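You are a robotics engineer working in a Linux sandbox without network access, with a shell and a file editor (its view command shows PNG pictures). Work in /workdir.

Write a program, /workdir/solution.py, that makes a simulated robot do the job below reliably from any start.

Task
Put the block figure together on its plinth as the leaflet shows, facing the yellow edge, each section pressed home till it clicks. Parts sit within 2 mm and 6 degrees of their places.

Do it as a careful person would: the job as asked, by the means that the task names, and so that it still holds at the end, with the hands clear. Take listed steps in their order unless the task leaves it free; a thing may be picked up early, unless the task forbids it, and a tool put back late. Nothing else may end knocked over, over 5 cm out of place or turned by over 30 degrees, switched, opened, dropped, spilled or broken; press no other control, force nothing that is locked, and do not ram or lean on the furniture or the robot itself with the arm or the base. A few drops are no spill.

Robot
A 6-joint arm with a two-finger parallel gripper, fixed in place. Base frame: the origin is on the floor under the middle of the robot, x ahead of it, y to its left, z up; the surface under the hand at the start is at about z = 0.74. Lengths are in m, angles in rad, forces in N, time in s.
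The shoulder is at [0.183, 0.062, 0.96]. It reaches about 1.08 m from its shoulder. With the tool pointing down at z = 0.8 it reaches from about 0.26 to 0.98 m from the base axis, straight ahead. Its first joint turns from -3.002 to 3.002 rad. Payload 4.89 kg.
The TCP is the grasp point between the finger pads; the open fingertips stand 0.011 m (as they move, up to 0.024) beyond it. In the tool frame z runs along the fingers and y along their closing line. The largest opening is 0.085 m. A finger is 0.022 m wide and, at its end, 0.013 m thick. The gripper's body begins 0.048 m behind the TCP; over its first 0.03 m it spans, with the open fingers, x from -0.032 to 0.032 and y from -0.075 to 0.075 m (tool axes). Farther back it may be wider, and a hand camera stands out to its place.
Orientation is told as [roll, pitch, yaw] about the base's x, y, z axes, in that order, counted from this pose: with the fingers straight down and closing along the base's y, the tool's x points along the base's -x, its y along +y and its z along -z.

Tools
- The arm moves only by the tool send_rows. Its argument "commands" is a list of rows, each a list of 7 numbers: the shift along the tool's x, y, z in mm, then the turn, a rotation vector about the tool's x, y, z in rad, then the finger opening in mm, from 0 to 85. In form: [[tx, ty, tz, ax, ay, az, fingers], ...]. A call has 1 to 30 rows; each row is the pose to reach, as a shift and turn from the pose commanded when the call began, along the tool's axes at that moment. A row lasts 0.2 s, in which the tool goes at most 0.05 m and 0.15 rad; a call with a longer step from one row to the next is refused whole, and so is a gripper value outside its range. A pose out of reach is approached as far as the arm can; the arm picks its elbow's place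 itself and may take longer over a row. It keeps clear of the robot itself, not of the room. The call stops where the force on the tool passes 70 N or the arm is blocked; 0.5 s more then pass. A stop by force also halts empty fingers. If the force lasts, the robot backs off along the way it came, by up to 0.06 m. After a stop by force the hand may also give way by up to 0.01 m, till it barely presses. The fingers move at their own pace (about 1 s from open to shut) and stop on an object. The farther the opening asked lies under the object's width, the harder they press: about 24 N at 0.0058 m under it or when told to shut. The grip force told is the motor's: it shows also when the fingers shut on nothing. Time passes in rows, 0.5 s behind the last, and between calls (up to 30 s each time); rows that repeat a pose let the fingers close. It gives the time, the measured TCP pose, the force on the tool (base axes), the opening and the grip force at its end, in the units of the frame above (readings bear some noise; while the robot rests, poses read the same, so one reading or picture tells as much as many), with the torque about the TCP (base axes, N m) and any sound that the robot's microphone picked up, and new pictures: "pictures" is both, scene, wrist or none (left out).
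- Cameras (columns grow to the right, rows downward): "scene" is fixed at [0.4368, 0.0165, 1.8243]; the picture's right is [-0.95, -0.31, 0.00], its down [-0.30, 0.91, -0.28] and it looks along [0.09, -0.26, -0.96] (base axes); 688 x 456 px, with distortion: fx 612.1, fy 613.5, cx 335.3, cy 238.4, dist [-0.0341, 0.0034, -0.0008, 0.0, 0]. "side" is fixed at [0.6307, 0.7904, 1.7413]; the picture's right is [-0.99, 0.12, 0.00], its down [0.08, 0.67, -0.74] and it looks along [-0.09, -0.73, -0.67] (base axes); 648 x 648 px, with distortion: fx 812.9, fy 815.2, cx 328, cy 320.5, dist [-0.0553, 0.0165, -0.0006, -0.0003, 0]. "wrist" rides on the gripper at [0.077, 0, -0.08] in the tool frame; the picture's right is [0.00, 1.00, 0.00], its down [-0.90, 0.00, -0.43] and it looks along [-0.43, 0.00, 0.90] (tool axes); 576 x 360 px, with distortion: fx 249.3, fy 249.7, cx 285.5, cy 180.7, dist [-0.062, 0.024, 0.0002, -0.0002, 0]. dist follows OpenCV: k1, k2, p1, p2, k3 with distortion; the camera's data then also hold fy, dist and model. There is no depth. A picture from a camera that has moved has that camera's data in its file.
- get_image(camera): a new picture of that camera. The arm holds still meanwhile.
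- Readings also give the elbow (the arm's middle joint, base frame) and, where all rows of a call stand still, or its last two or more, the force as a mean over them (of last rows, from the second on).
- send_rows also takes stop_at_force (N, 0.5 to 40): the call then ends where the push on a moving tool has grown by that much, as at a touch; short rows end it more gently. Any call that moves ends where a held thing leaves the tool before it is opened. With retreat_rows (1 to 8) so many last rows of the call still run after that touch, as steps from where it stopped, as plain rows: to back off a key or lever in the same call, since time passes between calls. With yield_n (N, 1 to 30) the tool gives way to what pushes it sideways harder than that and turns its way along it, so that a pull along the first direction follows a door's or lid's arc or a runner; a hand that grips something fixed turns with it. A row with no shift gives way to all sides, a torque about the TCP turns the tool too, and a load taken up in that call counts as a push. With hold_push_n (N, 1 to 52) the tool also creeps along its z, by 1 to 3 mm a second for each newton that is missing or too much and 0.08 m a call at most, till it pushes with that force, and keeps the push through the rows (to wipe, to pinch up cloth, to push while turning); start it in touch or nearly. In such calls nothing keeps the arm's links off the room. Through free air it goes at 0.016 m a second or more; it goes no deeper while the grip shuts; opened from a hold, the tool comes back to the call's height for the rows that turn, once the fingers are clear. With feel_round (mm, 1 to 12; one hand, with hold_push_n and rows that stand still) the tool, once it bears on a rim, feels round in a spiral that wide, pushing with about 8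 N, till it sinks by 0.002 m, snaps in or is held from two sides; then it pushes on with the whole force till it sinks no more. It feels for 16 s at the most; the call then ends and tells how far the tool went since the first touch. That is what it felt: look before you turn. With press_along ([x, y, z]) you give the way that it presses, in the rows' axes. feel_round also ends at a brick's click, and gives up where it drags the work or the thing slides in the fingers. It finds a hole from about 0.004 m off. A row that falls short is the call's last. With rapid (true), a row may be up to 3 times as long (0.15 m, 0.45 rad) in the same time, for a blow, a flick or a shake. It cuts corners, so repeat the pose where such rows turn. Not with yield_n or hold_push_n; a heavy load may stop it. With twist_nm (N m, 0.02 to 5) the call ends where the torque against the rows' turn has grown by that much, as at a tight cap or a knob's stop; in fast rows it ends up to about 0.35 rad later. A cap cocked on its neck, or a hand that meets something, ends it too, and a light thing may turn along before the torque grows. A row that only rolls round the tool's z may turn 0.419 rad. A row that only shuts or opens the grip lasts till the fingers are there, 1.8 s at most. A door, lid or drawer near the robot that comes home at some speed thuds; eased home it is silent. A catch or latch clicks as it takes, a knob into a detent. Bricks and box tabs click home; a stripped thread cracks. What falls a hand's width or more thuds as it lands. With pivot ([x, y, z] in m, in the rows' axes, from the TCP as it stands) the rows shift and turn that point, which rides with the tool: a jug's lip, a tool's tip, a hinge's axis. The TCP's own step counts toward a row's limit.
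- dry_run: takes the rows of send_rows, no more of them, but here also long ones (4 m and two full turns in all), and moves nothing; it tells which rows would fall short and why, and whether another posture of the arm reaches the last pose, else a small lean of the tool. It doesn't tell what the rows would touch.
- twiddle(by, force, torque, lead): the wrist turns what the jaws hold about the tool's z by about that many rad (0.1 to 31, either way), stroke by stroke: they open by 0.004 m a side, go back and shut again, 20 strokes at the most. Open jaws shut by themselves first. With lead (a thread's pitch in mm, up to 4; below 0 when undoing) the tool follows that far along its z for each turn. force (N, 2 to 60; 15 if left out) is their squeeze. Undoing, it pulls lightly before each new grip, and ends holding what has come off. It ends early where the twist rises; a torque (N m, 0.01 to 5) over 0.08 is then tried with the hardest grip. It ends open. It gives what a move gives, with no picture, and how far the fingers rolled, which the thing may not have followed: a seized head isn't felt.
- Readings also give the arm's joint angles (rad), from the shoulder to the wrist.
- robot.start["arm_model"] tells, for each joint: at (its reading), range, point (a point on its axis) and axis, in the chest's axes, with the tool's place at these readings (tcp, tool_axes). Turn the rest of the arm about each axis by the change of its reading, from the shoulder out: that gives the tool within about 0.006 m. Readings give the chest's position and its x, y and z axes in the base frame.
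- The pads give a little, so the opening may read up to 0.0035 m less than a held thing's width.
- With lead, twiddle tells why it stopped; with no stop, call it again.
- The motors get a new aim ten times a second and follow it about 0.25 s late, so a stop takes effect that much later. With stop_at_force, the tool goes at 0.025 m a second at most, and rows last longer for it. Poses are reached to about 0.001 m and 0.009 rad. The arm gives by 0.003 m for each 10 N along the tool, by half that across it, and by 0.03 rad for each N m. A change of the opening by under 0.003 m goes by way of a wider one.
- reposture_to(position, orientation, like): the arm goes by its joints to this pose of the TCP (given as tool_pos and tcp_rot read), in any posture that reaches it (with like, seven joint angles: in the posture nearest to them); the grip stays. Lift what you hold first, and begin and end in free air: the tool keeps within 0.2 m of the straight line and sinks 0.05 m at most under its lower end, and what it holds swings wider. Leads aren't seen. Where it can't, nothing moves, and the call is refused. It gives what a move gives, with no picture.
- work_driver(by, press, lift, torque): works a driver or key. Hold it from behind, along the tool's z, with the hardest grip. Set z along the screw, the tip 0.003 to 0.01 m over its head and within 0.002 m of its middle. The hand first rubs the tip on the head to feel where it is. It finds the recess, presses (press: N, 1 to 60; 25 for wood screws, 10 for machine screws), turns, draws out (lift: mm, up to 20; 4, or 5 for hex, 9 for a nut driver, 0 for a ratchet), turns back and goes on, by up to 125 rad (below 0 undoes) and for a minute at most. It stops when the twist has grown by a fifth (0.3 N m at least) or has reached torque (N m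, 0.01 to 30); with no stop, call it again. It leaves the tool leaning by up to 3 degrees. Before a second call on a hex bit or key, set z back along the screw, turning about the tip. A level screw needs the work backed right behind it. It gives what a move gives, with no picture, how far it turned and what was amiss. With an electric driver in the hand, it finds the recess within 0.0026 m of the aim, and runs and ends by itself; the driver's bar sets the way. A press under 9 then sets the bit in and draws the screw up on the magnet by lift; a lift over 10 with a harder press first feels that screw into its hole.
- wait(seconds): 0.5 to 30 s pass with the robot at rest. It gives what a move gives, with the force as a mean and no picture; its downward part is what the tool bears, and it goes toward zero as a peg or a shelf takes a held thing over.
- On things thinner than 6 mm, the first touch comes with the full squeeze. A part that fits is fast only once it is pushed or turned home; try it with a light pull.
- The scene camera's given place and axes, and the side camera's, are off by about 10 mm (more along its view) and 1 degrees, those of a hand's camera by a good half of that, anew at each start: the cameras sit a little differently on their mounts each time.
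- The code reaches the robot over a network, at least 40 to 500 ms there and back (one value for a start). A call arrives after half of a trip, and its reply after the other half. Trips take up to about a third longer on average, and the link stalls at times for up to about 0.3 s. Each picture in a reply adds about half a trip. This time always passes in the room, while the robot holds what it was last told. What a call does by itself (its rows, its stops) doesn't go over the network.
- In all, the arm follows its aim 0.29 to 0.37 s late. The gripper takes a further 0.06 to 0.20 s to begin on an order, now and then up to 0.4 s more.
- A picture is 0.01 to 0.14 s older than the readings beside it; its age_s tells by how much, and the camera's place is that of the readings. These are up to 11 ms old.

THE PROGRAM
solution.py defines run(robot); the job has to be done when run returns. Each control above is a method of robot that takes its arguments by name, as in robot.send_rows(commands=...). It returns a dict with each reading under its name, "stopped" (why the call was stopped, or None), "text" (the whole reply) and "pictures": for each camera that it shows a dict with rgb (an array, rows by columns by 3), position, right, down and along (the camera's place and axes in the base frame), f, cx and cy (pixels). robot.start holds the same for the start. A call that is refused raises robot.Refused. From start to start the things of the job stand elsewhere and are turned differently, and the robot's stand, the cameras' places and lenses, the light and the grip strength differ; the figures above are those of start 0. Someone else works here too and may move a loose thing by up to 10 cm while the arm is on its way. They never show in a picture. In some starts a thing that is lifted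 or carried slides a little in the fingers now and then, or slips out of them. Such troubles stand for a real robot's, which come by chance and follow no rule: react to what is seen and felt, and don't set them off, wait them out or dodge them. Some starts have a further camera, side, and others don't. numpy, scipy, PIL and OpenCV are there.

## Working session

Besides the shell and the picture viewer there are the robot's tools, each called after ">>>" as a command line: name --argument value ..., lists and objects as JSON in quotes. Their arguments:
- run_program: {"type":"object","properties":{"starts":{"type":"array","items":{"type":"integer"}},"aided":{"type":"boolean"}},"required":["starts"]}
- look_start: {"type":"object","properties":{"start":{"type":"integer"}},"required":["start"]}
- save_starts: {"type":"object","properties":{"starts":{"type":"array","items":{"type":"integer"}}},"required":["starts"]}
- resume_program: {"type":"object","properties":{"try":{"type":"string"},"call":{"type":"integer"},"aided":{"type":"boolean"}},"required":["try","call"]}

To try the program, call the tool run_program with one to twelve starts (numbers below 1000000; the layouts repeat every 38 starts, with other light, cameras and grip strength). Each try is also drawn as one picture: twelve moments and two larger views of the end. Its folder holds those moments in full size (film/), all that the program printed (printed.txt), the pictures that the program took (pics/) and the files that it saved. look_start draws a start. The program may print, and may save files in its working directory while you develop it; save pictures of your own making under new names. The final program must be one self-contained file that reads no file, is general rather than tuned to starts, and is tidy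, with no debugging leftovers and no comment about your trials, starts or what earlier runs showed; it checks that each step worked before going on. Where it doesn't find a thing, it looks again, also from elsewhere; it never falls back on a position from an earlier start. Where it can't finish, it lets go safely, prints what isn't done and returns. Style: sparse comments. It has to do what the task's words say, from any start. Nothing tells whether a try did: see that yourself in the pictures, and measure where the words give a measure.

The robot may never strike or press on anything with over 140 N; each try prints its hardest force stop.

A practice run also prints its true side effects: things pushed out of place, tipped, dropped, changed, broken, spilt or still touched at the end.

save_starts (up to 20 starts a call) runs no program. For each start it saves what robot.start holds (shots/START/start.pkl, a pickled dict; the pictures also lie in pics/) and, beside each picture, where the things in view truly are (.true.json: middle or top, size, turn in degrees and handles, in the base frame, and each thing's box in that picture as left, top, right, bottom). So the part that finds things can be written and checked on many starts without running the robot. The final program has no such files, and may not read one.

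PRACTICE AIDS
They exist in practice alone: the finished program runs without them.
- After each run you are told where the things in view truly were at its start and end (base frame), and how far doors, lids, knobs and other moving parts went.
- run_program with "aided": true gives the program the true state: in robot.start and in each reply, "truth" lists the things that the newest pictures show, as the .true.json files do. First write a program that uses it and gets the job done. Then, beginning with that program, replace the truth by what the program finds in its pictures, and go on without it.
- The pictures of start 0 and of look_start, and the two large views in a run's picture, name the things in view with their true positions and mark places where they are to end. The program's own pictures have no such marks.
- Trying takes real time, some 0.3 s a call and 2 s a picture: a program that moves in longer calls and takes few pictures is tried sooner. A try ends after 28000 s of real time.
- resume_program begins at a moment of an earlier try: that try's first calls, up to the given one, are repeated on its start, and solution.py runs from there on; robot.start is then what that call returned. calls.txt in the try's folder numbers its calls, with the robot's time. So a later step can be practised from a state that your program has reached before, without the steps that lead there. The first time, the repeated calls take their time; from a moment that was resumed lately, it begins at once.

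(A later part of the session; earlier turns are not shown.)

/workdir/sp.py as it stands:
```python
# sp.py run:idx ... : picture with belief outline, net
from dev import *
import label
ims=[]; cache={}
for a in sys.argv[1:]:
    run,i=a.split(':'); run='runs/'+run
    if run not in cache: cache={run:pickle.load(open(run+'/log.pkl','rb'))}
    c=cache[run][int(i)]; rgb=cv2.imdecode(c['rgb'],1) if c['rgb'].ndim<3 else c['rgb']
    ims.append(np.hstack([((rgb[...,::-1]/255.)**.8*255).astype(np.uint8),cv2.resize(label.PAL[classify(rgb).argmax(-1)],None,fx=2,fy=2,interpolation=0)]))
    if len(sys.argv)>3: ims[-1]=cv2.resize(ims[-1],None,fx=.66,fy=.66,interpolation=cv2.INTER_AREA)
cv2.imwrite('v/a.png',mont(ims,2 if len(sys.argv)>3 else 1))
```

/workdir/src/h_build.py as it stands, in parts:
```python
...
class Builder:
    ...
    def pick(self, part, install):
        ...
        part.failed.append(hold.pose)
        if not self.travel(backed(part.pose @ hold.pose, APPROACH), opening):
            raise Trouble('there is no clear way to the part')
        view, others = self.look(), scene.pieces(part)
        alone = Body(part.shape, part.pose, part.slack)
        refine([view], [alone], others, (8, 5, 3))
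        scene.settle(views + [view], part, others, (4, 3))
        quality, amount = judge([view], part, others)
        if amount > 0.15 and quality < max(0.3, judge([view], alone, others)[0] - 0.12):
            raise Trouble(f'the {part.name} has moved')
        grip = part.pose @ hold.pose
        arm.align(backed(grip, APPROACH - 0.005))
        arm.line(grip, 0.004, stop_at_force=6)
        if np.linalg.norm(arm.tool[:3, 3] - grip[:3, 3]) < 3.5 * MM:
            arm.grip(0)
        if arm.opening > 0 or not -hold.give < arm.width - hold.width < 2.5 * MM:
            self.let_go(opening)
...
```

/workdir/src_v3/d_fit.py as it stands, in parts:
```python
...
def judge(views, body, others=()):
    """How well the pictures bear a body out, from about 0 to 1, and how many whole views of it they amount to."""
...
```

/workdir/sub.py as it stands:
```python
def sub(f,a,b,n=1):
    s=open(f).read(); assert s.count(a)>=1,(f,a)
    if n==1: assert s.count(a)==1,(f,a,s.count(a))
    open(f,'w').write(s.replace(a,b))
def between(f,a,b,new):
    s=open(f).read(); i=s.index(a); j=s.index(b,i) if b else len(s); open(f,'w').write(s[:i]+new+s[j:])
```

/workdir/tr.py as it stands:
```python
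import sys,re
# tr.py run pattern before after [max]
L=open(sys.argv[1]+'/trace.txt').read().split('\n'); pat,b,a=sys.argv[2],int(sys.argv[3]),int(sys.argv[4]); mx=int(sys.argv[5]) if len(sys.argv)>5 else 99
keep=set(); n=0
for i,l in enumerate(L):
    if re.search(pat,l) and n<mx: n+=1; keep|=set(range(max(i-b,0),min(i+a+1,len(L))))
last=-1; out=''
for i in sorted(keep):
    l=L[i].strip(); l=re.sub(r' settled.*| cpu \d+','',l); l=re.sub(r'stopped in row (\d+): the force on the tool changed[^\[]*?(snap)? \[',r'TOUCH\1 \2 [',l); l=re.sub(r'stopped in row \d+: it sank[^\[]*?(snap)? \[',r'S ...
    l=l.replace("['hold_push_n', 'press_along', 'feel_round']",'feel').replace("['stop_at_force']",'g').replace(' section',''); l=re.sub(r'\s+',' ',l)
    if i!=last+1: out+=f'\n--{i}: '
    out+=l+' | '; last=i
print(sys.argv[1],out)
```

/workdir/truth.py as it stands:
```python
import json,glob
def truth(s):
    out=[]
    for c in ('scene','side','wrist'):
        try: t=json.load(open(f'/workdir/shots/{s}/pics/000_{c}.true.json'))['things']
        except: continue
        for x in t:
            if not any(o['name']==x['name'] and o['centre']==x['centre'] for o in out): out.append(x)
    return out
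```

View /workdir/runs/016_start86/film.png

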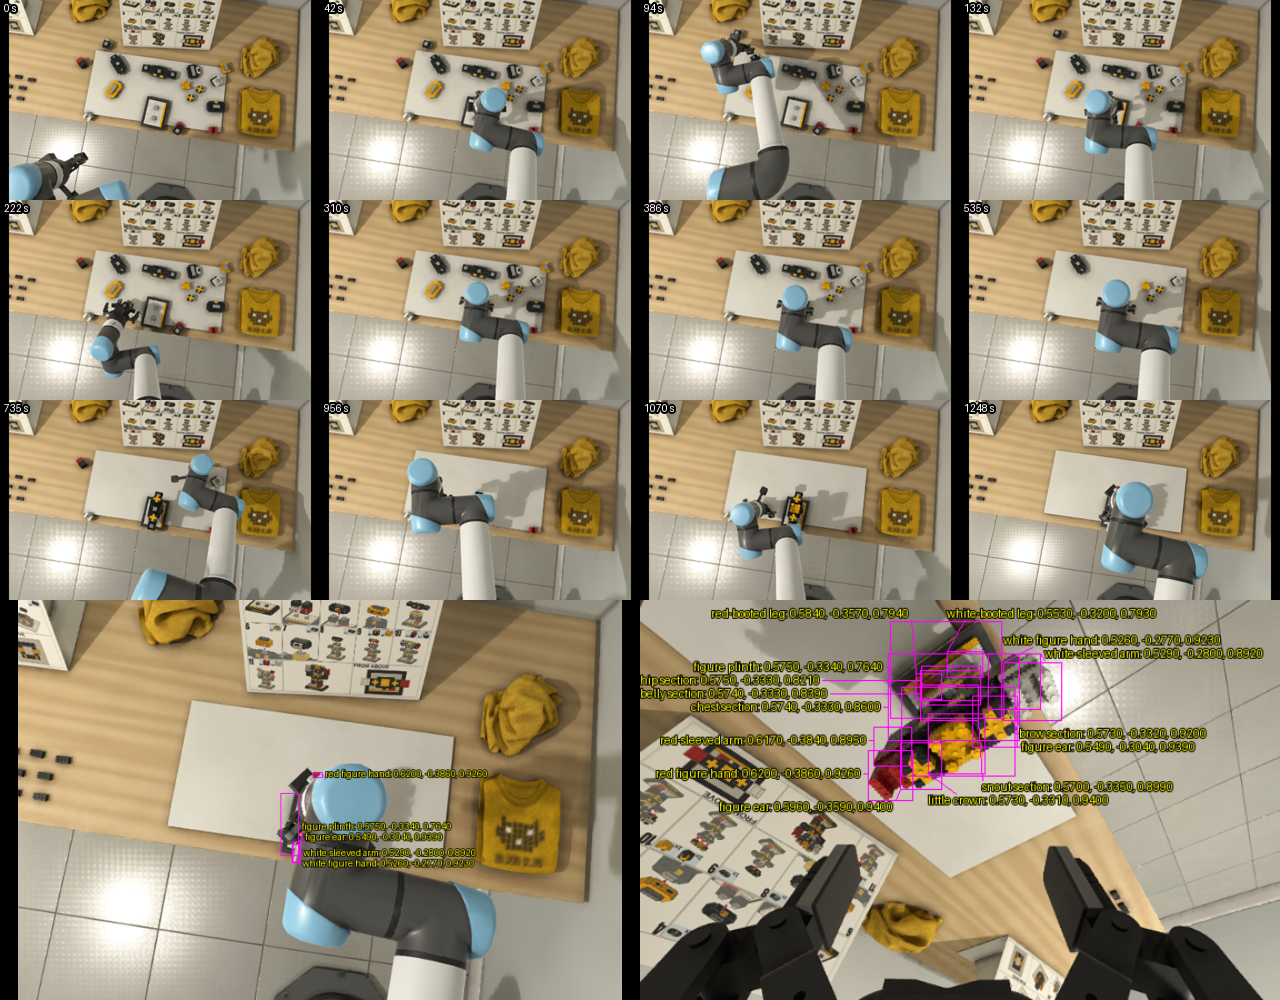

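>>> run_program --starts '[52,56,59,71,101,102]' --aided true

```text
start 52: the program ran to its end; ended at 1068 s after 456 calls; force stops 0; side effects: none; picture: runs/017_start52/film.png
truly, at the start (base frame, m): figure plinth middle [0.571, -0.321, 0.763], turned 135.0 degrees; white-booted leg middle [0.769, -0.071, 0.771], turned 47.0 degrees; red-booted leg middle [0.413, -0.407, 0.767], turned 177.0 degrees; hip section middle [0.436, -0.548, 0.762], turned 74.0 degrees; belly section middle [0.834, -0.219, 0.762], turned -138.0 degrees; chest section middle [0.721, -0.501, 0.765], turned 76.0 degrees; neck section middle [0.502, -0.595, 0.762], turned 81.0 degrees; snout section middle [0.614, -0.595, 0.762], turned -156.0 degrees; brow section middle [0.934, -0.228, 0.765], turned 37.0 degrees; little crown middle [0.715, -0.151, 0.76], turned -91.0 degrees; figure ear middle [0.46, -0.468, 0.76], turned 45.0 degrees; figure ear middle [0.333, -0.495, 0.755], turned 135.0 degrees; white-sleeved arm middle [0.558, -0.645, 0.774], turned -53.0 degrees; red-sleeved arm middle [0.655, -0.194, 0.774], turned -31.0 degrees; white figure hand middle [0.761, -0.344, 0.763], turned -6.0 degrees; red figure hand middle [0.542, -0.719, 0.763], turned -49.0 degrees
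truly, at the end (base frame, m): figure plinth middle [0.571, -0.321, 0.763], turned 135.0 degrees; white-booted leg middle [0.593, -0.331, 0.794], turned 136.0 degrees; red-booted leg middle [0.559, -0.298, 0.793], turned 135.0 degrees; hip section middle [0.57, -0.32, 0.821], turned 135.0 degrees; belly section middle [0.569, -0.32, 0.839], turned 135.0 degrees; chest section middle [0.569, -0.319, 0.86], turned 135.0 degrees; neck section middle [0.569, -0.319, 0.881], turned 135.0 degrees; snout section middle [0.571, -0.316, 0.899], turned 135.0 degrees; brow section middle [0.568, -0.318, 0.92], turned 135.0 degrees; little crown middle [0.568, -0.318, 0.939], turned -135.0 degrees; figure ear middle [0.593, -0.343, 0.94], turned 135.0 degrees; figure ear middle [0.542, -0.292, 0.938], turned 135.0 degrees; white-sleeved arm middle [0.617, -0.367, 0.895], turned 134.0 degrees; red-sleeved arm middle [0.52, -0.27, 0.891], turned 135.0 degrees; white figure hand middle [0.619, -0.369, 0.926], turned 134.0 degrees; red figure hand middle [0.517, -0.267, 0.922], turned -46.0 degrees
The figure is complete.
t 1068.1 cpu 218 pics 124

start 56: the program ran to its end; ended at 1038 s after 429 calls; force stops 0; side effects: none; picture: runs/017_start56/film.png
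truly, at the start (base frame, m): figure plinth middle [0.576, -0.269, 0.765], turned -52.0 degrees; white-booted leg middle [0.979, -0.082, 0.763], turned 151.0 degrees; red-booted leg middle [0.397, -0.376, 0.771], turned -162.0 degrees; hip section middle [0.448, -0.519, 0.762], turned -2.0 degrees; belly section middle [0.863, -0.112, 0.762], turned 145.0 degrees; chest section middle [0.721, -0.396, 0.765], turned -141.0 degrees; neck section middle [0.52, -0.621, 0.762], turned 73.0 degrees; snout section middle [0.6, -0.493, 0.762], turned -15.0 degrees; brow section middle [0.81, -0.167, 0.765], turned 126.0 degrees; little crown middle [0.902, -0.281, 0.76], turned -7.0 degrees; figure ear middle [0.78, 0.019, 0.752], turned 77.0 degrees; figure ear middle [0.43, -0.306, 0.752], turned -64.0 degrees; white-sleeved arm middle [0.499, -0.349, 0.774], turned -133.0 degrees; red-sleeved arm middle [0.727, -0.291, 0.774], turned 46.0 degrees; white figure hand middle [0.973, -0.173, 0.759], turned -86.0 degrees; red figure hand middle [0.363, -0.435, 0.763], turned 177.0 degrees
truly, at the end (base frame, m): figure plinth middle [0.576, -0.27, 0.765], turned -52.0 degrees; white-booted leg middle [0.555, -0.255, 0.795], turned -53.0 degrees; red-booted leg middle [0.585, -0.293, 0.795], turned -53.0 degrees; hip section middle [0.576, -0.27, 0.822], turned -52.0 degrees; belly section middle [0.576, -0.27, 0.84], turned 128.0 degrees; chest section middle [0.576, -0.27, 0.861], turned -53.0 degrees; neck section middle [0.576, -0.27, 0.882], turned 128.0 degrees; snout section middle [0.573, -0.272, 0.9], turned -52.0 degrees; brow section middle [0.576, -0.27, 0.921], turned -52.0 degrees; little crown middle [0.576, -0.27, 0.941], turned -52.0 degrees; figure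 ear middle [0.554, -0.241, 0.941], turned -52.0 degrees; figure ear middle [0.598, -0.298, 0.941], turned 37.0 degrees; white-sleeved arm middle [0.535, -0.216, 0.894], turned -52.0 degrees; red-sleeved arm middle [0.617, -0.324, 0.894], turned -52.0 degrees; white figure hand middle [0.532, -0.213, 0.926], turned -52.0 degrees; red figure hand middle [0.62, -0.327, 0.926], turned 127.0 degrees
The figure is complete.
t 1037.9 cpu 193 pics 117

start 59: the program ran to its end; ended at 1040 s after 431 calls; force stops 0; side effects: none; picture: runs/017_start59/film.png
truly, at the start (base frame, m): figure plinth middle [0.677, -0.287, 0.765], turned -135.0 degrees; white-booted leg middle [0.87, -0.176, 0.771], turned 147.0 degrees; red-booted leg middle [0.623, -0.656, 0.771], turned 90.0 degrees; hip section middle [0.539, -0.509, 0.762], turned -135.0 degrees; belly section middle [1.043, -0.081, 0.754], turned 105.0 degrees; chest section middle [0.807, -0.429, 0.765], turned -123.0 degrees; neck section middle [0.551, -0.628, 0.759], turned -33.0 degrees; snout section middle [0.64, -0.537, 0.762], turned 120.0 degrees; brow section middle [0.94, -0.305, 0.765], turned -138.0 degrees; little crown middle [0.649, -0.41, 0.76], turned -25.0 degrees; figure ear middle [0.565, -0.403, 0.76], turned 172.0 degrees; figure ear middle [0.42, -0.504, 0.752], turned -67.0 degrees; white-sleeved arm middle [0.809, -0.211, 0.774], turned 81.0 degrees; red-sleeved arm middle [0.766, -0.36, 0.774], turned -157.0 degrees; white figure hand middle [0.752, -0.541, 0.761], turned 122.0 degrees; red figure hand middle [0.487, -0.383, 0.763], turned -179.0 degrees
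truly, at the end (base frame, m): figure plinth middle [0.677, -0.287, 0.765], turned -135.0 degrees; white-booted leg middle [0.689, -0.264, 0.795], turned -136.0 degrees; red-booted leg middle [0.654, -0.298, 0.795], turned -135.0 degrees; hip section middle [0.677, -0.287, 0.822], turned -135.0 degrees; belly section middle [0.677, -0.287, 0.84], turned 44.0 degrees; chest section middle [0.677, -0.287, 0.861], turned -136.0 degrees; neck section middle [0.677, -0.287, 0.882], turned 44.0 degrees; snout section middle [0.674, -0.284, 0.9], turned -136.0 degrees; brow section middle [0.677, -0.287, 0.921], turned -136.0 degrees; little crown middle [0.677, -0.287, 0.941], turned -46.0 degrees; figure ear middle [0.703, -0.262, 0.941], turned 134.0 degrees; figure ear middle [0.651, -0.312, 0.941], turned -136.0 degrees; white-sleeved arm middle [0.726, -0.239, 0.894], turned -136.0 degrees; red-sleeved arm middle [0.628, -0.334, 0.894], turned -136.0 degrees; white figure hand middle [0.729, -0.237, 0.926], turned 44.0 degrees; red figure hand middle [0.625, -0.337, 0.925], turned 44.0 degrees
The figure is complete.
t 1039.8 cpu 201 pics 119

start 71: the program ran to its end; ended at 1062 s after 449 calls; force stops 0; side effects: none; picture: runs/017_start71/film.png
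truly, at the start (base frame, m): figure plinth middle [0.576, -0.322, 0.765], turned -135.0 degrees; white-booted leg middle [0.797, -0.102, 0.771], turned 130.0 degrees; red-booted leg middle [0.525, -0.232, 0.768], turned 172.0 degrees; hip section middle [0.426, -0.504, 0.762], turned 10.0 degrees; belly section middle [0.768, -0.044, 0.76], turned 56.0 degrees; chest section middle [0.681, -0.391, 0.765], turned -159.0 degrees; neck section middle [0.669, -0.539, 0.762], turned -157.0 degrees; snout section middle [0.574, -0.606, 0.762], turned 168.0 degrees; brow section middle [0.824, -0.291, 0.765], turned 23.0 degrees; little crown middle [0.875, -0.106, 0.752], turned -131.0 degrees; figure ear middle [0.81, -0.402, 0.76], turned -135.0 degrees; figure ear middle [0.373, -0.595, 0.756], turned -68.0 degrees; white-sleeved arm middle [0.488, -0.741, 0.756], turned 162.0 degrees; red-sleeved arm middle [0.86, -0.171, 0.774], turned 90.0 degrees; white figure hand middle [0.786, -0.179, 0.763], turned 122.0 degrees; red figure hand middle [0.599, -0.511, 0.763], turned 177.0 degrees
truly, at the end (base frame, m): figure plinth middle [0.576, -0.321, 0.765], turned -135.0 degrees; white-booted leg middle [0.588, -0.299, 0.795], turned -136.0 degrees; red-booted leg middle [0.554, -0.333, 0.795], turned -135.0 degrees; hip section middle [0.576, -0.321, 0.822], turned -135.0 degrees; belly section middle [0.576, -0.321, 0.84], turned 45.0 degrees; chest section middle [0.576, -0.321, 0.861], turned -135.0 degrees; neck section middle [0.576, -0.321, 0.882], turned -136.0 degrees; snout section middle [0.573, -0.319, 0.9], turned -136.0 degrees; brow section middle [0.576, -0.321, 0.921], turned -135.0 degrees; little crown middle [0.576, -0.321, 0.941], turned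 -136.0 degrees; figure ear middle [0.602, -0.296, 0.941], turned 45.0 degrees; figure ear middle [0.55, -0.347, 0.941], turned 136.0 degrees; white-sleeved arm middle [0.624, -0.274, 0.894], turned -136.0 degrees; red-sleeved arm middle [0.527, -0.369, 0.894], turned -136.0 degrees; white figure hand middle [0.627, -0.271, 0.926], turned -136.0 degrees; red figure hand middle [0.525, -0.372, 0.925], turned 44.0 degrees
Trying again with the white-sleeved arm: the white-sleeved arm has moved.
Trying again with the white-sleeved arm: the white-sleeved arm has moved.
Trying again with the white-sleeved arm: the white-sleeved arm has moved.
Trying again with the white-sleeved arm: the white-sleeved arm has moved.
The figure is complete.
t 1062.1 cpu 202 pics 124

start 101: the program ran to its end; ended at 949 s after 434 calls; force stops 0; side effects: none; picture: runs/017_start101/film.png
truly, at the start (base frame, m): figure plinth middle [0.616, -0.374, 0.765], turned -136.0 degrees; white-booted leg middle [0.953, -0.147, 0.763], turned 43.0 degrees; red-booted leg middle [0.374, -0.471, 0.768], turned -161.0 degrees; hip section middle [0.338, -0.542, 0.762], turned -43.0 degrees; belly section middle [0.742, -0.314, 0.762], turned 10.0 degrees; chest section middle [0.724, -0.485, 0.765], turned -142.0 degrees; neck section middle [0.622, -0.495, 0.762], turned -131.0 degrees; snout section middle [0.55, -0.691, 0.762], turned -51.0 degrees; brow section middle [0.919, -0.355, 0.765], turned -130.0 degrees; little crown middle [0.859, -0.413, 0.76], turned 56.0 degrees; figure ear middle [0.769, -0.171, 0.76], turned 148.0 degrees; figure ear middle [0.455, -0.5, 0.76], turned -135.0 degrees; white-sleeved arm middle [0.515, -0.298, 0.756], turned 30.0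 degrees; red-sleeved arm middle [0.808, -0.225, 0.774], turned -74.0 degrees; white figure hand middle [0.901, -0.076, 0.755], turned 134.0 degrees; red figure hand middle [0.525, -0.528, 0.763], turned -102.0 degrees
truly, at the end (base frame, m): figure plinth middle [0.616, -0.374, 0.765], turned -136.0 degrees; white-booted leg middle [0.628, -0.352, 0.795], turned -136.0 degrees; red-booted leg middle [0.594, -0.385, 0.795], turned -135.0 degrees; hip section middle [0.616, -0.374, 0.822], turned -136.0 degrees; belly section middle [0.616, -0.374, 0.84], turned -136.0 degrees; chest section middle [0.616, -0.374, 0.861], turned -137.0 degrees; neck section middle [0.616, -0.374, 0.882], turned 44.0 degrees; snout section middle [0.614, -0.371, 0.9], turned -137.0 degrees; brow section middle [0.616, -0.374, 0.921], turned -137.0 degrees; little crown middle [0.616, -0.374, 0.941], turned 133.0 degrees; figure ear middle [0.59, -0.399, 0.941], turned -47.0 degrees; figure ear middle [0.643, -0.35, 0.941], turned 43.0 degrees; white-sleeved arm middle [0.666, -0.328, 0.894], turned -135.0 degrees; red-sleeved arm middle [0.567, -0.421, 0.894], turned -136.0 degrees; white figure hand middle [0.669, -0.325, 0.926], turned -138.0 degrees; red figure hand middle [0.564, -0.423, 0.925], turned 43.0 degrees
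The figure is complete.
t 949.3 cpu 196 pics 120

start 102: the program ran to its end; ended at 892 s after 426 calls; force stops 0; side effects: none; picture: runs/017_start102/film.png
truly, at the start (base frame, m): figure plinth middle [0.569, -0.149, 0.765], turned 141.0 degrees; white-booted leg middle [0.838, 0.137, 0.764], turned -38.0 degrees; red-booted leg middle [0.492, -0.22, 0.771], turned -159.0 degrees; hip section middle [0.643, -0.389, 0.762], turned 42.0 degrees; belly section middle [0.848, 0.018, 0.762], turned -50.0 degrees; chest section middle [0.672, -0.228, 0.765], turned 48.0 degrees; neck section middle [0.532, -0.312, 0.762], turned 159.0 degrees; snout section middle [0.587, -0.487, 0.762], turned 133.0 degrees; brow section middle [0.94, -0.071, 0.765], turned -55.0 degrees; little crown middle [0.993, 0.033, 0.752], turned -98.0 degrees; figure ear middle [0.871, -0.112, 0.76], turned 122.0 degrees; figure ear middle [0.344, -0.327, 0.76], turned 77.0 degrees; white-sleeved arm middle [0.609, -0.004, 0.771], turned 159.0 degrees; red-sleeved arm middle [0.91, 0.128, 0.766], turned 159.0 degrees; white figure hand middle [0.783, -0.119, 0.763], turned -33.0 degrees; red figure hand middle [0.409, -0.196, 0.755], turned 66.0 degrees
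truly, at the end (base frame, m): figure plinth middle [0.568, -0.149, 0.765], turned 141.0 degrees; white-booted leg middle [0.592, -0.157, 0.795], turned 141.0 degrees; red-booted leg middle [0.555, -0.127, 0.795], turned 141.0 degrees; hip section middle [0.568, -0.149, 0.822], turned 141.0 degrees; belly section middle [0.568, -0.149, 0.84], turned -39.0 degrees; chest section middle [0.568, -0.149, 0.861], turned 141.0 degrees; neck section middle [0.568, -0.149, 0.882], turned 141.0 degrees; snout section middle [0.571, -0.145, 0.9], turned 142.0 degrees; brow section middle [0.568, -0.149, 0.921], turned 141.0 degrees; little crown middle [0.568, -0.149, 0.941], turned -129.0 degrees; figure ear middle [0.596, -0.171, 0.941], turned 51.0 degrees; figure ear middle [0.54, -0.126, 0.941], turned 141.0 degrees; white-sleeved arm middle [0.621, -0.192, 0.894], turned 140.0 degrees; red-sleeved arm middle [0.516, -0.106, 0.894], turned 142.0 degrees; white figure hand middle [0.624, -0.194, 0.926], turned -39.0 degrees; red figure hand middle [0.512, -0.103, 0.925], turned -39.0 degrees
Trying again with the white-booted leg: the white-booted leg is not where it was.
The figure is complete.
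t 892.1 cpu 182 pics 119
```

```bash
cd /workdir; tail -1 tr4.log; export OPENBLAS_NUM_THREADS=1; ls runs/017_start71 runs/017_start71/film; python3 tr.py runs/017_start71 'TROUBLE the white-sl' 9 0 5;  grep -h '!!' runs/017*/trace.txt | sed 's/  */ /g' | cut -c1-140 | head -50
```

```text
22108 5100 0.2531
runs/017_start71:
calls.txt
film
film.png
log.pkl
pics
printed.txt
solution.py
trace.txt

runs/017_start71/film:
00_0s.png
01_39s.png
02_93s.png
03_139s.png
04_199s.png
05_251s.png
06_349s.png
07_436s.png
08_606s.png
09_836s.png
10_929s.png
11_1062s.png
runs/017_start71 
--510: > pick white-sleeved arm t 666.9 | > inspect white-sleeved arm t 666.9 | pic 79 | seek white-sleeved arm [0.69 0.16] flat err [ 1.1 -1.1 0. ] yaw -0.8 tilt 90.0/90 | > choose_hold white-sleeved arm t 673.7 | hold [ 0. -32. 8.] [ 0. 0.97 -0.26] cam [-0. 0.3 1. ] w 32 open 46 slant 15 cost 3.29 | pic 80 | judge [0.23 0.81] | judge [0.27 0.81] | TROUBLE the white-sleeved arm has moved | 
--521: > pick white-sleeved arm t 682.9 | > inspect white-sleeved arm t 682.9 | pic 81 | seek white-sleeved arm [0.69 0.17] flat err [ 0.8 -0.7 0. ] yaw -1.6 tilt 90.0/90 | > choose_hold white-sleeved arm t 689.5 | hold [ 0. -32. 8.] [ 0. 0.97 -0.26] cam [-0. 0.3 1. ] w 32 open 46 slant 15 cost 3.29 | pic 82 | judge [0.2 0.8] | judge [0.24 0.81] | TROUBLE the white-sleeved arm has moved | 
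--532: > pick white-sleeved arm t 697.8 | > inspect white-sleeved arm t 697.8 | pic 83 | seek white-sleeved arm [0.67 0.17] flat err [ 1.1 -0.7 0. ] yaw -0.9 tilt 90.0/90 | > choose_hold white-sleeved arm t 704.2 | hold [ 0. -32. 8.] [ 0. 0.97 -0.26] cam [-0. 0.3 1. ] w 32 open 46 slant 15 cost 3.29 | pic 84 | judge [0.27 0.81] | judge [0.31 0.81] | TROUBLE the white-sleeved arm has moved | 
--543: > pick white-sleeved arm t 712.1 | > inspect white-sleeved arm t 712.1 | pic 85 | seek white-sleeved arm [0.66 0.16] flat err [ 0.9 -0.4 0. ] yaw -0.9 tilt 90.0/90 | > choose_hold white-sleeved arm t 718.5 | hold [ 0. -32. 8.] [ 0. 0.97 -0.26] cam [-0. 0.3 1. ] w 32 open 46 slant 15 cost 3.29 | pic 86 | judge [0.26 0.81] | judge [0.28 0.81] | TROUBLE the white-sleeved arm has moved | 
 seek figure [0.67 0.19] free !!err [-2.8 3.9 12.9] yaw 0.3 tilt 0.7/0
 seek white-sleeved arm [0.51 0.14] free !!err [-2. 2.7 6. ] yaw -0.8 tilt 3.4/0
 seek white hand [0.55 0.22] free !!err [-0.9 -3. 3.9] yaw -1.2 tilt 5.3/0
 seek figure [0.67 0.14] free !!err [-2.6 0.4 5.8] yaw -0.1 tilt 0.4/0
 seek white hand [0.52 0.13] flat !!err [ 1.4 1.1 -0. ] yaw -5.8 tilt 0.0/0
 white hand True !!err [ 0.1 0.6 -0. ] yaw -6.1 tilt 0.0/0
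 seek white-booted leg [-0.52 -0.52] free !!err [-52.4 -67.6 1.5] yaw -0.3 tilt 90.3/90
 seek little crown [0.68 0.68] free !!err [-2.3 0.4 2.7] yaw 0.1 tilt 1.8/0
 seek white-sleeved arm [0.46 0.01] free !!err [ 0.1 -1. 3.3] yaw -1.8 tilt 15.3/13
 seek red-sleeved arm [0.55 0.06] free !!err [ 0.2 -2. 3.1] yaw 2.0 tilt 1.3/0
 seek white hand [0.54 0.2 ] free !!err [-0.9 -4.1 7. ] yaw -2.0 tilt 2.2/0
 seek figure [0.59 0.15] flat !!err [-5.3 5.3 1.8] yaw -0.1 tilt 0.0/1
 seek white-booted leg [0.61 0.61] free !!err [-1.1 1.1 3.8] yaw 0.4 tilt 23.7/24
 True !!err [-1.9 2.5 1.8] yaw -0.0 tilt 0.3/1
 True !!err [-1.8 2.6 1.8] yaw -0.1 tilt 0.3/1
 True !!err [-1.9 2.2 1.8] yaw 0.1 tilt 0.3/1
 True !!err [-2. 2.6 1.8] yaw -0.2 tilt 0.3/1
 True !!err [-2.1 2.7 1.8] yaw 0.0 tilt 0.3/1
 True !!err [-1.9 2.4 1.8] yaw 0.0 tilt 0.3/1
 seek white-sleeved arm [0.52 0.11] free !!err [1.6 1.4 4. ] yaw -1.9 tilt 2.0/0
 seek white-sleeved arm [0.55 0.11] free !!err [-1.6 4. 7.6] yaw -1.0 tilt 2.6/0
 False !!err [-1.9 2.4 1.8] yaw 0.0 tilt 0.3/1
 True !!err [-1.4 2.5 1.8] yaw -0.6 tilt 0.3/1
 True !!err [-1.9 2.4 1.8] yaw 0.1 tilt 0.4/1
 True !!err [-2.1 3.6 1.8] yaw 0.2 tilt 0.4/1
 seek white hand [0.57 0.11] free !!err [-0.3 2.8 4.1] yaw -4.2 tilt 2.7/0
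 False !!err [-2.1 3.6 1.8] yaw 0.2 tilt 0.4/1
 True !!err [-1.2 2.6 1.8] yaw -0.9 tilt 0.4/1
 False !!err [-1.2 2.6 1.8] yaw -0.9 tilt 0.4/1
 seek red hand [0.6 0.6] free !!err [1.2 1.4 4. ] yaw 0.1 tilt 0.6/0
 False !!err [-1.2 2.6 1.8] yaw -0.9 tilt 0.4/1
 True !!err [-2.4 2.1 1.8] yaw -1.0 tilt 0.4/1
 True !!err [-2. 2.8 1.8] yaw -0.1 tilt 0.4/1
 True !!err [-1.8 2.4 1.9] yaw -0.0 tilt 0.5/1
 seek figure [0.71 0.15] free !!err [ 2.7 -2.2 -4.8] yaw -0.1 tilt 1.9/0
 seek white-booted leg [0.58 0.23] free !!err [-1.1 -2.7 4.1] yaw -0.0 tilt 2.6/0
 seek red-sleeved arm [0.69 0.15] free !!err [-1.7 0.9 3.5] yaw -0.2 tilt 0.7/0
 seek white hand [0.59 0.12] free !!err [-1.8 -0.4 3.1] yaw -0.3 tilt 16.9/15
 seek white hand [0.58 0.18] free !!err [-1.4 1.2 3.6] yaw -2.1 tilt 0.6/0
 seek figure [0.68 0.16] free !!err [0.4 4.1 8. ] yaw 0.8 tilt 0.8/0
 grasp [20.2 5.2 20.2] !!err [11.3 -8.6 -0.2] yaw -25.5 tilt 1.2/0
 grasp [19.7 5.2 20.5] !!err [ 9.3 -11.4 -1.1] yaw -25.2 tilt 0.5/1
 seek neck section [0.71 0.71] free !!err [0.1 1.3 3.1] yaw 0.3 tilt 16.3/17
 seek right ear [0.7 0.7] free !!err [1.9 0.6 3.1] yaw -0.4 tilt 91.9/90
 seek white-sleeved arm [0.51 0.07] free !!err [-3.1 -0.2 4.9] yaw -1.1 tilt 1.7/0
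 seek red-sleeved arm [0.62 0.17] free !!err [-1.1 1.1 3.7] yaw -1.6 tilt 3.0/0
 seek white hand [0.63 0.11] free !!err [0.8 2.7 3.2] yaw 0.5 tilt 22.3/22
 seek figure [0.5 0.15] free !!err [10.7 -1. 1.1] yaw 0.5 tilt 2.5/0
 seek white hand [0.55 0.06] flat !!err [-1. 0. 0.] yaw 6.6 tilt 0.0/0
 white hand True !!err [-0.7 0.4 0. ] yaw 7.2 tilt 0.0/0
```

```bash
cd /workdir; export OPENBLAS_NUM_THREADS=1; grep -c 'True !!err \[-' runs/017*/trace.txt; grep -c 'yaw -25' runs/017*/trace.txt; python3 sp.py 017_start71:79 017_start71:80; python3 tr.py runs/017_start52 'False !!' 12 12 3 | cut -c1-4000
```

```text
runs/017_start101/trace.txt:0
runs/017_start102/trace.txt:0
runs/017_start52/trace.txt:13
runs/017_start56/trace.txt:0
runs/017_start59/trace.txt:0
runs/017_start71/trace.txt:1
runs/017_start101/trace.txt:0
runs/017_start102/trace.txt:0
runs/017_start52/trace.txt:0
runs/017_start56/trace.txt:0
runs/017_start59/trace.txt:2
runs/017_start71/trace.txt:0
runs/017_start52 
--566: align [-0.2 0.5 0.6] 0.006 t 742.7 | rows 13 g t 746.2 None [0.3, -0.4, -0.7] w 0.0461 | pic 89 | rows 6 g t 751.2 None [0.0, 0.3, 0.3] w 0.032 | > install white-sleeved arm t 751.2 | > sight_figure t 751.2 | > gauge t 762.0 | pic 90 | imprint 1397 moved [-0.4 0. -0.1] 0.6 like 0.55 | grasp [-7.7 -0. 35.1] err [0.2 0.1 0.5] yaw -0.1 tilt 1.1/0 | > track_figure t 763.0 | judge [0.36 0.08] | False !!err [-1.9 2.4 1.8] yaw 0.0 tilt 0.3/1 | > gauge t 767.1 | pic 91 | imprint 1397 moved [0. 0. 0.] 0.0 like 0.68 | grasp [-7.7 -0. 35.1] err [ 0.1 -0. 0.3] yaw 0.3 tilt 1.1/1 | > track_figure t 768.2 | judge [0.48 0.24] | True !!err [-1.4 2.5 1.8] yaw -0.6 tilt 0.3/1 | > gauge t 771.7 | pic 92 | imprint 1397 moved [0. 0. 0.] 0.0 like 0.54 | grasp [-7.7 -0. 35.1] err [ 0.4 -0.1 -0.1] yaw 0.3 tilt 0.2/1 |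 rows 4 g t 775.5 None [0.1, 0.6, 0.4] w 0.032 | 
--692: align [ 0.3 -0.5 0.3] 0.008 t 947.1 | rows 13 g t 950.6 None [-0.2, -0.3, -0.7] w 0.0383 | pic 109 | rows 6 g t 955.6 None [0.2, 0.4, -0.3] w 0.024 | > install white hand t 955.6 | > sight_figure t 955.6 | > gauge t 965.7 | pic 110 | imprint 825 moved [-0.3 0. 0.3] 0.0 like 0.77 | grasp [-0.7 0. 37.1] err [ 0.4 -0.5 -0.3] yaw 0.2 tilt 0.3/0 | > track_figure t 966.8 | judge [0.37 0.08] | False !!err [-2.1 3.6 1.8] yaw 0.2 tilt 0.4/1 | > gauge t 970.5 | pic 111 | imprint 825 moved [0. 0. 0.] 0.0 like 0.76 | grasp [-0.7 0. 37.1] err [-0.3 0.4 -0.5] yaw 0.2 tilt 0.6/1 | > track_figure t 971.6 | judge [0.52 0.19] | True !!err [-1.2 2.6 1.8] yaw -0.9 tilt 0.4/1 | > gauge t 975.9 | pic 112 | imprint 825 moved [0. 0. 0.] 0.0 like 0.76 | grasp [-0.7 0. 37.1] err [ 0.1 -0.1 -0.3] yaw 0.1 tilt 0.2/0 | rows 4 g t 979.3 None [0.2, -0.8, 0.0] w 0.024 | rows 1 g t 980.4 None [-0.1, 0.0, 0.9] w 0.024 | rows 1 g t 981.4 None [0.2, 0.0, 0.0] w 0.024 | rows 1 g t 982.5 None [0.0, 0.1, -0.5] w 0.024 | align [-0. 0.4 -0.4] 0.008 t 982.5 | rows 8 g t 985.6 TOUCH8 snap [0.1, 2.4, -0.6] w 0.024 | > let_go t 985.6 | pic 113 | > confirm t 989.8 | > track_figure t 989.8 | judge [0.35 0.12] | False !!err [-1.2 2.6 1.8] yaw -0.9 tilt 0.4/1 | agreement 0.52 [] | > add red hand t 989.8 | > pick red hand t 989.8 | > inspect red hand t 989.8 | pic 114 | seek red hand [0.6 0.6] free !!err [1.2 1.4 4. ] yaw 0.1 tilt 0.6/0 | pic 115 | seek red hand [0.66 0.66] flat err [ 0.7 -0.2 0. ] yaw -0.1 tilt 0.0/0 | > choose_hold red hand t 1000.3 | hold [ 0. 0. 31.] [ 0. 0. -1.] cam [1. 0. 0.] w 24 open 38 slant 0 cost 0.81 | pic 116 | judge [0.75 0.73] | 
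```

View /workdir/v/a.png

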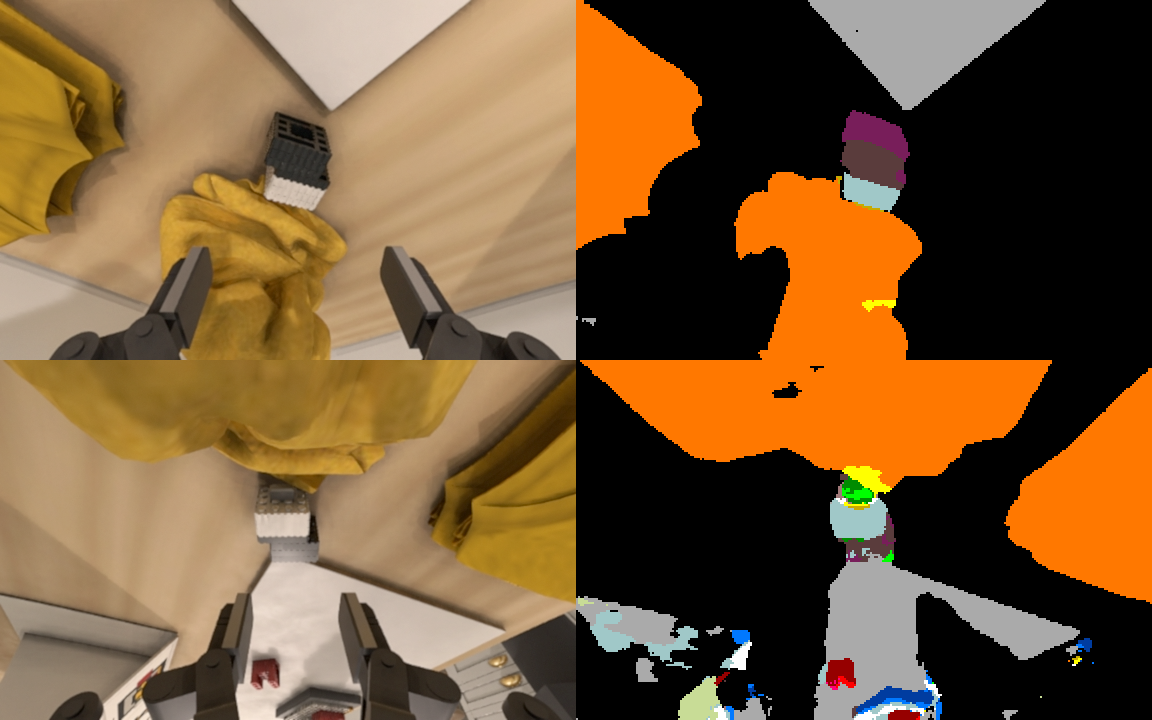

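```bash
cd /workdir; export OPENBLAS_NUM_THREADS=1; python3 - <<'E'
from sub import *
sub('src/h_build.py',"quality < max(0.3, judge([view], alone, others)[0] - 0.12)","quality < max(0.12, judge([view], alone, others)[0] - 0.12)")
E
python3 tr.py runs/017_start59 'yaw -25.5' 30 16 1; cat lab2.py | head -60; cat mine.py; cat acc.py
```

```text
runs/017_start59 
--168: > track_figure t 226.6 | judge [0.76 0.56] | True err [-0. 0.7 0.1] yaw -0.2 tilt 0.0/0 | agreement 0.84 [] | > add belly t 226.6 | > pick belly t 226.6 | > inspect belly t 226.6 | pic 28 | seek belly [0.71 0.71] flat err [ 0.2 -0.4 -0.2] yaw -0.3 tilt 0.0/0 | > choose_hold belly t 233.5 | NO HOLD | > make_room belly t 233.5 | > pick belly t 233.5 | > inspect belly t 233.5 | pic 29 | seek belly [0.72 0.72] flat err [ 0.2 -0.7 -0.2] yaw 0.0 tilt 0.0/0 | > choose_hold belly t 239.6 | hold [-12. -3. 25.] [-0.32 -0.27 -0.91] cam [ 0.7 0.6 -0.4] w 67 open 81 slant 25 cost 2.7 | pic 30 | judge [0.82 0.9 ] | judge [0.82 0.89] | rows 2 g t 248.0 None [0.4, 0.2, -0.4] w 0.0823 | align [0.2 0.1 0.1] 0.002 t 248.0 | rows 13 g t 251.6 None [0.5, -0.3, -0.7] w 0.0823 | pic 31 | rows 6 g t 257.1 None [-0.5, -0.5, 0.1] w 0.0522 | > set_down t 257.1 | > gauge t 257.1 | pic 32 | imprint 1239 moved [-0.4 0. 0.7] 1.0 like 0.71 | grasp [20.2 5.2 20.2] !!err [11.3 -8.6 -0.2] yaw -25.5 tilt 1.2/0 | > gauge t 262.9 | pic 33 | imprint 1239 moved [-0.5 0. 0.3] 0.6 like 0.63 | grasp [19.7 5.2 20.5] !!err [ 9.3 -11.4 -1.1] yaw -25.2 tilt 0.5/1 | rows 4 g t 266.6 None [-0.2, -0.4, -0.1] w 0.0516 | rows 9 g t 269.2 TOUCH9 [0.5, -0.4, 1.4] w 0.051 | > let_go t 269.2 | > pick belly t 272.7 | > inspect belly t 272.7 | pic 34 | agreement -0.2 ['belly'] | seek belly [0.74 0.74] flat err [ 0.1 0.3 -0.2] yaw 0.3 tilt 0.0/0 | > choose_hold belly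 t 276.6 | hold [ 0. 0. 25.] [ 0. 0. -1.] cam [-1. 0. 0.] w 48 open 62 slant 0 cost 0.77 | pic 35 | judge [0.81 0.98] | 
# label runs of the real program: lab2.py run...
from auto import *
import auto
for run in sys.argv[1:]:
    t=time.time(); V,M=load(run); name=run.split('/')[1]; f=f'fits/{name}.pkl'; known=None; off=None
    c=V[-1].c; M[:]=c['mount']; M1=M.copy(); mat,leaf=c['mat'],c['leaflet']; lay=int(name.split('start')[1])%38
    _,mat,leaf=pickle.load(open(f'fits/scene{lay}.pkl','rb'))
    if os.path.exists(f): M[:],mat,leaf,known,*o=pickle.load(open(f,'rb')); off=o[0] if o else None
    seen=set(); W=[]
    for v in V:
        k=(tuple((v.eye*50).round()),tuple((v.camera[:3,0]*5).round()),v.c['done'],v.c['held'],str(v.truth))
        if k not in seen and v.truth: seen.add(k); W.append(v)
    V=W
    mat=Body(MAT,mat,FLAT*[1,1,1,1,1,1e-4]); leaf=Body(LEAFLET,leaf,FLAT*[.3,.3,1,1,1,.05]); I=solve(V,mat,leaf,first=(8,5) if M1[:3,3].any() else (14,10,6,4),known=known,off=off); D=inv(M1)@M
    B=[b for b in I.values() if b.pose is not None and len(b.views)>5 and b.x['tilt']==0]
    off=np.mean([b.middle-b.shape.middle(b.anchor) for b in B],0)
    print(name,len(V),'dM',(D[:3,3]*1000).round(1),(rotvec(D)/DEG).round(2),'off',(solve.off*1000).round(1),(off*1000).round(1),[(b.x['name'][:9],b.x['tilt'],len(b.views)) for b in I.values() if b.pose is None],round(time.time()-t),flush=True)
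    pickle.dump((M,mat.pose,leaf.pose,{k:b.pose for k,b in I.items()},solve.off),open(f,'wb')); write(name,V,mat,leaf)
from train import *
COL=np.repeat(np.arange(10),[1,3,3,3,3,2,2,1,1,1]); P=split(np.load(sys.argv[1])); r=np.random.default_rng(0); tot=[]
fs=sorted(f for f in glob.glob('ds/*.npy') if f[-6] != '.')
for f in fs[int(sys.argv[2])::2]:
    a=np.load(f); h,w=a.shape[:2]; p=forward(P,norm(np.pad(a[...,:3],((0,-h%16),(0,-w%16),(0,0)),'edge'))[None])[0][0][:h//2,:w//2]
    lab=a[::2,::2,3]; ok=lab<255; l=np.where(ok,lab,0); pk=np.take_along_axis(p,l[...,None].astype(int),-1)[...,0]; pc=np.take_along_axis(p@(COL[:,None]==np.arange(10)).astype('f'),COL[l][...,None],-1)[...,0]
    kit=np.maximum(p[...,1:17].sum(-1),(l>0)&(l<17))
    e=((1-pc)+.4*(pc-pk))*ok*(.12+kit); e=cv2.erode(e.astype('f'),np.ones((2,2),np.uint8))**2
    s=e.sum(); j=r.choice(e.size,24,p=(e/s).ravel().astype('d')/(e/s).astype('d').sum()); np.save(f[:-4]+'.h.npy',np.c_[j%(w//2)*2,j//(w//2)*2,np.full(24,s**.7)]); tot.append((s,f))
tot.sort(reverse=True); print(np.mean([t for t,_ in tot]),[(round(float(t)),f[3:-4]) for t,f in tot[:8]])
# acc.py net pattern... : per-colour pixel accuracy near the kit
from train import *
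COL=np.repeat(np.arange(10),[1,3,3,3,3,2,2,1,1,1]); P=split(np.load(sys.argv[1]))
for pat in sys.argv[2:]:
    fs=sorted(f for f in glob.glob(pat) if f[-6]!='.'); fs=fs[::max(1,len(fs)//60)]; C=np.zeros((NC,NC))
    for f in fs:
        a=np.load(f); h,w=a.shape[:2]; p=forward(P,norm(np.pad(a[...,:3],((0,-h%16),(0,-w%16),(0,0)),'edge'))[None])[0][0][:h//2,:w//2].argmax(-1)
        l=a[::2,::2,3]; ok=(l<255)&(l==a[1::2,1::2,3]); np.add.at(C,(l[ok],p[ok]),1)
    K=(COL[:,None]==np.arange(10))*1.; D=K.T@C@K
    print(pat,len(fs),'class IoU',(np.diag(C)/(C.sum(0)+C.sum(1)-np.diag(C)+1)).round(2)[[1,2,4,5,7,8,10,11,13,14,15,16]],'colour IoU',(np.diag(D)/(D.sum(0)+D.sum(1)-np.diag(D))).round(3)[1:])
```

```bash
cd /workdir; cat ksim.py; cat scramble.py | head -30
```

```text
# kinematic dry test of the planner: ksim.py mode seed count
from dev import *
from truth import truth
import types,traceback
import dev
dev.refine=lambda *a,**k:None
dev.Imprint=lambda *a:None
dev.judge=lambda *a,**k:(1,1)
class Fake(Arm):
    tool=None; width=.085; clicked=True
    def follow(s,poses,**o):
        for T in poses:
            s.rows+=1
            if s.posture(T,loose=True) is None: s.log.append('UNREACH')
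            s.tool=T
            if s.b.held is not None: s.hs.append(apply(T@s.b.grasp,s.b.held.shape.corners)[:,2].min()-MAT_TOP)
    def grip(s,o): s.opening=o; s.width=o if o else s.b.lastw
    def stay(s,*a,**k): pass
class B(Builder):
    def look(s): return None
    def gauge(s): return None
    def track_figure(s,v,*a): return True
    def confirm(s,*a): pass
    def inspect(s,part):
        if not s.look_at(part.middle,s.outward(part.middle),.125+.8*part.shape.radius,33*DEG,part.shape.radius): s.arm.log.append('NOVIEW')
        return []
    def choose_hold(s,part,install,*ig):
        h,o=Builder.choose_hold(s,part,install,*ig)
        if not ig:
            s.arm.log.append('NOHOLD' if h is None else f"{'' if install else part.name[:6]+':'}{'xyz'[np.abs(h.pose[:3,1]).argmax()]}{slant(part.pose@h.pose)/DEG:.0f}")
            if h: s.lastw=h.width
        return h,o
    def travel(s,g,*a):
        t=time.time(); r=Builder.travel(s,g,*a); s.tmax=max(s.tmax,time.time()-t)
        if not r: s.arm.log.append('NOWAY')
        return r
    def let_go(s,o):
        p=s.held; Builder.let_go(s,o)
        if p in s.scene.loose:
            R,rest=max(p.shape.releases,key=lambda r:r[0][2]@p.pose[2,:3]); s.arm.log.append(f'>{lean(p.pose)/DEG:.0f}')
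            T=p.pose[:3,:3] if rest else turn_onto(p.pose[:3,2],EZ)@p.pose[:3,:3]
            p.pose=p.shape.standing(T,p.middle,MAT_TOP)
    def search(s,p): return True
def setup(lay,rng):
    st=pickle.load(open(f'shots/{lay}/start.pkl','rb')); b=B(types.SimpleNamespace(start=st)); tool=b.arm.tool
    b.arm=Fake(types.SimpleNamespace(start=st)); a=b.arm; a.tool=tool; a.b=b; a.log=[]; a.rows=0; a.hs=[]; b.tmax=0; sc=b.scene; sc.settle=lambda *a:None
    _,sc.mat.pose,sc.leaflet.pose=pickle.load(open(f'fits/scene{lay}.pkl','rb'))
    if sc.mat.pose[:3,1]@sc.mat.middle<0: sc.mat.pose=sc.mat.pose@MAT.twins[1]
    tr=list(truth(lay)); sc.figure.pose=truepose([x for x in tr if x['name']=='figure plinth'][0])
    for p in sc.loose:
        x=next((x for x in tr if x['name']==NAMES.get(p.name,p.name)),None)
        if x is None: continue
        tr.remove(x); R=min(p.shape.rests,key=lambda R:abs(lean(R)/DEG-x['tilt'])); c=np.array(x['centre'])
        p.pose=p.shape.standing(rot(EZ*x['yaw']*DEG)@R,c,float(sc.ground(c,.01)))
    return b
if __name__=='__main__':
  mode=sys.argv[1]
  for seed in range(int(sys.argv[2]),int(sys.argv[3])):
    rng=np.random.default_rng(seed); lay=seed%38; b=setup(lay,rng); sc=b.scene; parts=[p for s in sc.steps for p in s]; t=time.time(); out=[]
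    if mode=='drop':
        k=seed%15; part=parts[k]
        for p in parts[:k]: sc.loose.remove(p); sc.figure.riders.append((p.shape,p.goal))
        R=[R for R,r in part.shape.releases if r]; R=R[rng.integers(len(R))]; room=Room(sc,b.arm,part)
        while True:
            c=sc.figure.middle+(part.middle-sc.figure.middle)*rng.random()+rng.normal(size=3)*.05 if part.pose is not None else sc.figure.middle+rng.normal(size=3)*.1
            T=part.shape.standing(rot(EZ*rng.random()*6.3)@R,c,float(sc.ground(c,.01)))
            if room.gap(T,part.shape.boxes,.02)>.002 and (inv(sc.mat.pose)@T)[1,3]>-.17: break
        part.pose=T; parts=[part]; out.append(f'up{T[2,:3].round(1)} d{np.linalg.norm((c-sc.figure.middle)[:2]):.2f} r{np.linalg.norm((c-b.arm.base)[:2]):.2f}')
    for p in parts:
        if p.pose is None: out.append('missing '+p.name); sc.loose.remove(p); sc.figure.riders.append((p.shape,p.goal)); continue
        b.arm.log=[]
        try:
            with contextlib.redirect_stdout(None): b.add(p)
        except Trouble as e: b.arm.log=b.arm.log[:9]+['FAIL']; sc.loose.remove(p); sc.figure.riders.append((p.shape,p.goal))
        if len(b.arm.log)>1 or mode=='drop': out.append(p.name[:9]+' '+' '.join(b.arm.log[:14]))
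    print(seed,' | '.join(out),f'rows {b.arm.rows} h {np.mean(b.arm.hs or [0])*1000:.0f} t {time.time()-t:.0f}/{b.tmax:.1f}',flush=True)
def _true(part):
    c=[x for x in _truth[0] if x['name']==_NAMES.get(part.name,part.name)]
    return c[0 if part.name!='right ear' else -1] if c else None
def _run(robot):
    b=Builder(robot); arm,sc=b.arm,b.scene; rng=np.random.default_rng(int(abs(robot.start['pictures']['wrist']['position'][1]*1e5)))
    ov=View(arm.picture('scene'),np.eye(4)); sc.find_mat([ov]); sc.find_leaflet([ov]); up=[]
    def tp(x,s):
        R=rot(EZ*x['yaw']*DEG); return pose(np.array(x['centre'])-R@s.centre,R)
    sc.figure.pose=tp([x for x in _truth[0] if x['name']=='figure plinth'][0],PLINTH)
    refine([ov],[Body(PLINTH,sc.figure.pose,FLAT*1e-3)]+[Body(p.shape,tp(_true(p),p.shape),FLAT*1e-3) for p in sc.loose if _true(p) and _true(p)['tilt']==0],windows=(12,8,5,3),calibrate=True)
    sc.find_mat([ov]); refine([ov],[sc.mat],windows=(8,5,3)); sc.find_leaflet([ov])
    def sync():
        for p in sc.loose:
            x=_true(p)
            if x: p.pose=tp(x,p.shape); p.x=x
    sync(); order=[sc.loose[i] for i in rng.permutation(15)]; n=0
    for p in order:
        if p.pose is None or p.x['tilt']>1 or n>=12: continue
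        try:
            room=Room(sc,arm,p); _,hold,op=room.best_hold(p,[p.pose],.6,.6)
            if hold is None or not b.travel(backed(p.pose@hold.pose,APPROACH),op): continue
            grip=p.pose@hold.pose; arm.align(backed(grip,.03)); arm.line(grip,.005,stop_at_force=8); arm.grip(0)
            if arm.width<.008: b.let_go(op); continue
            b.held,b.grasp,p.pose=p,inv(arm.tool)@p.pose,None; arm.line(shifted(arm.tool,EZ*.03),.02)
            if rng.random()<.5: b.look()
            room=Room(sc,arm,held=(p.shape,b.grasp))
            for _ in range(60):
                spot=apply(sc.mat.pose,np.array([rng.uniform(-.3,.3),rng.uniform(-.06,.12),rng.uniform(.09,.14)+p.shape.radius*.5]))
                T=pose(spot,rot(EZ*(b.outward(spot)+rng.normal()*.5))@rot(-EY*rng.uniform(1.2,1.9))@TOOL_DOWN@rot(EZ*rng.choice([0,0,0,1.2,-1.2])))
                if arm.reaches(T) and room.clearance(T,.085)>.012 and b.travel(T): break
```

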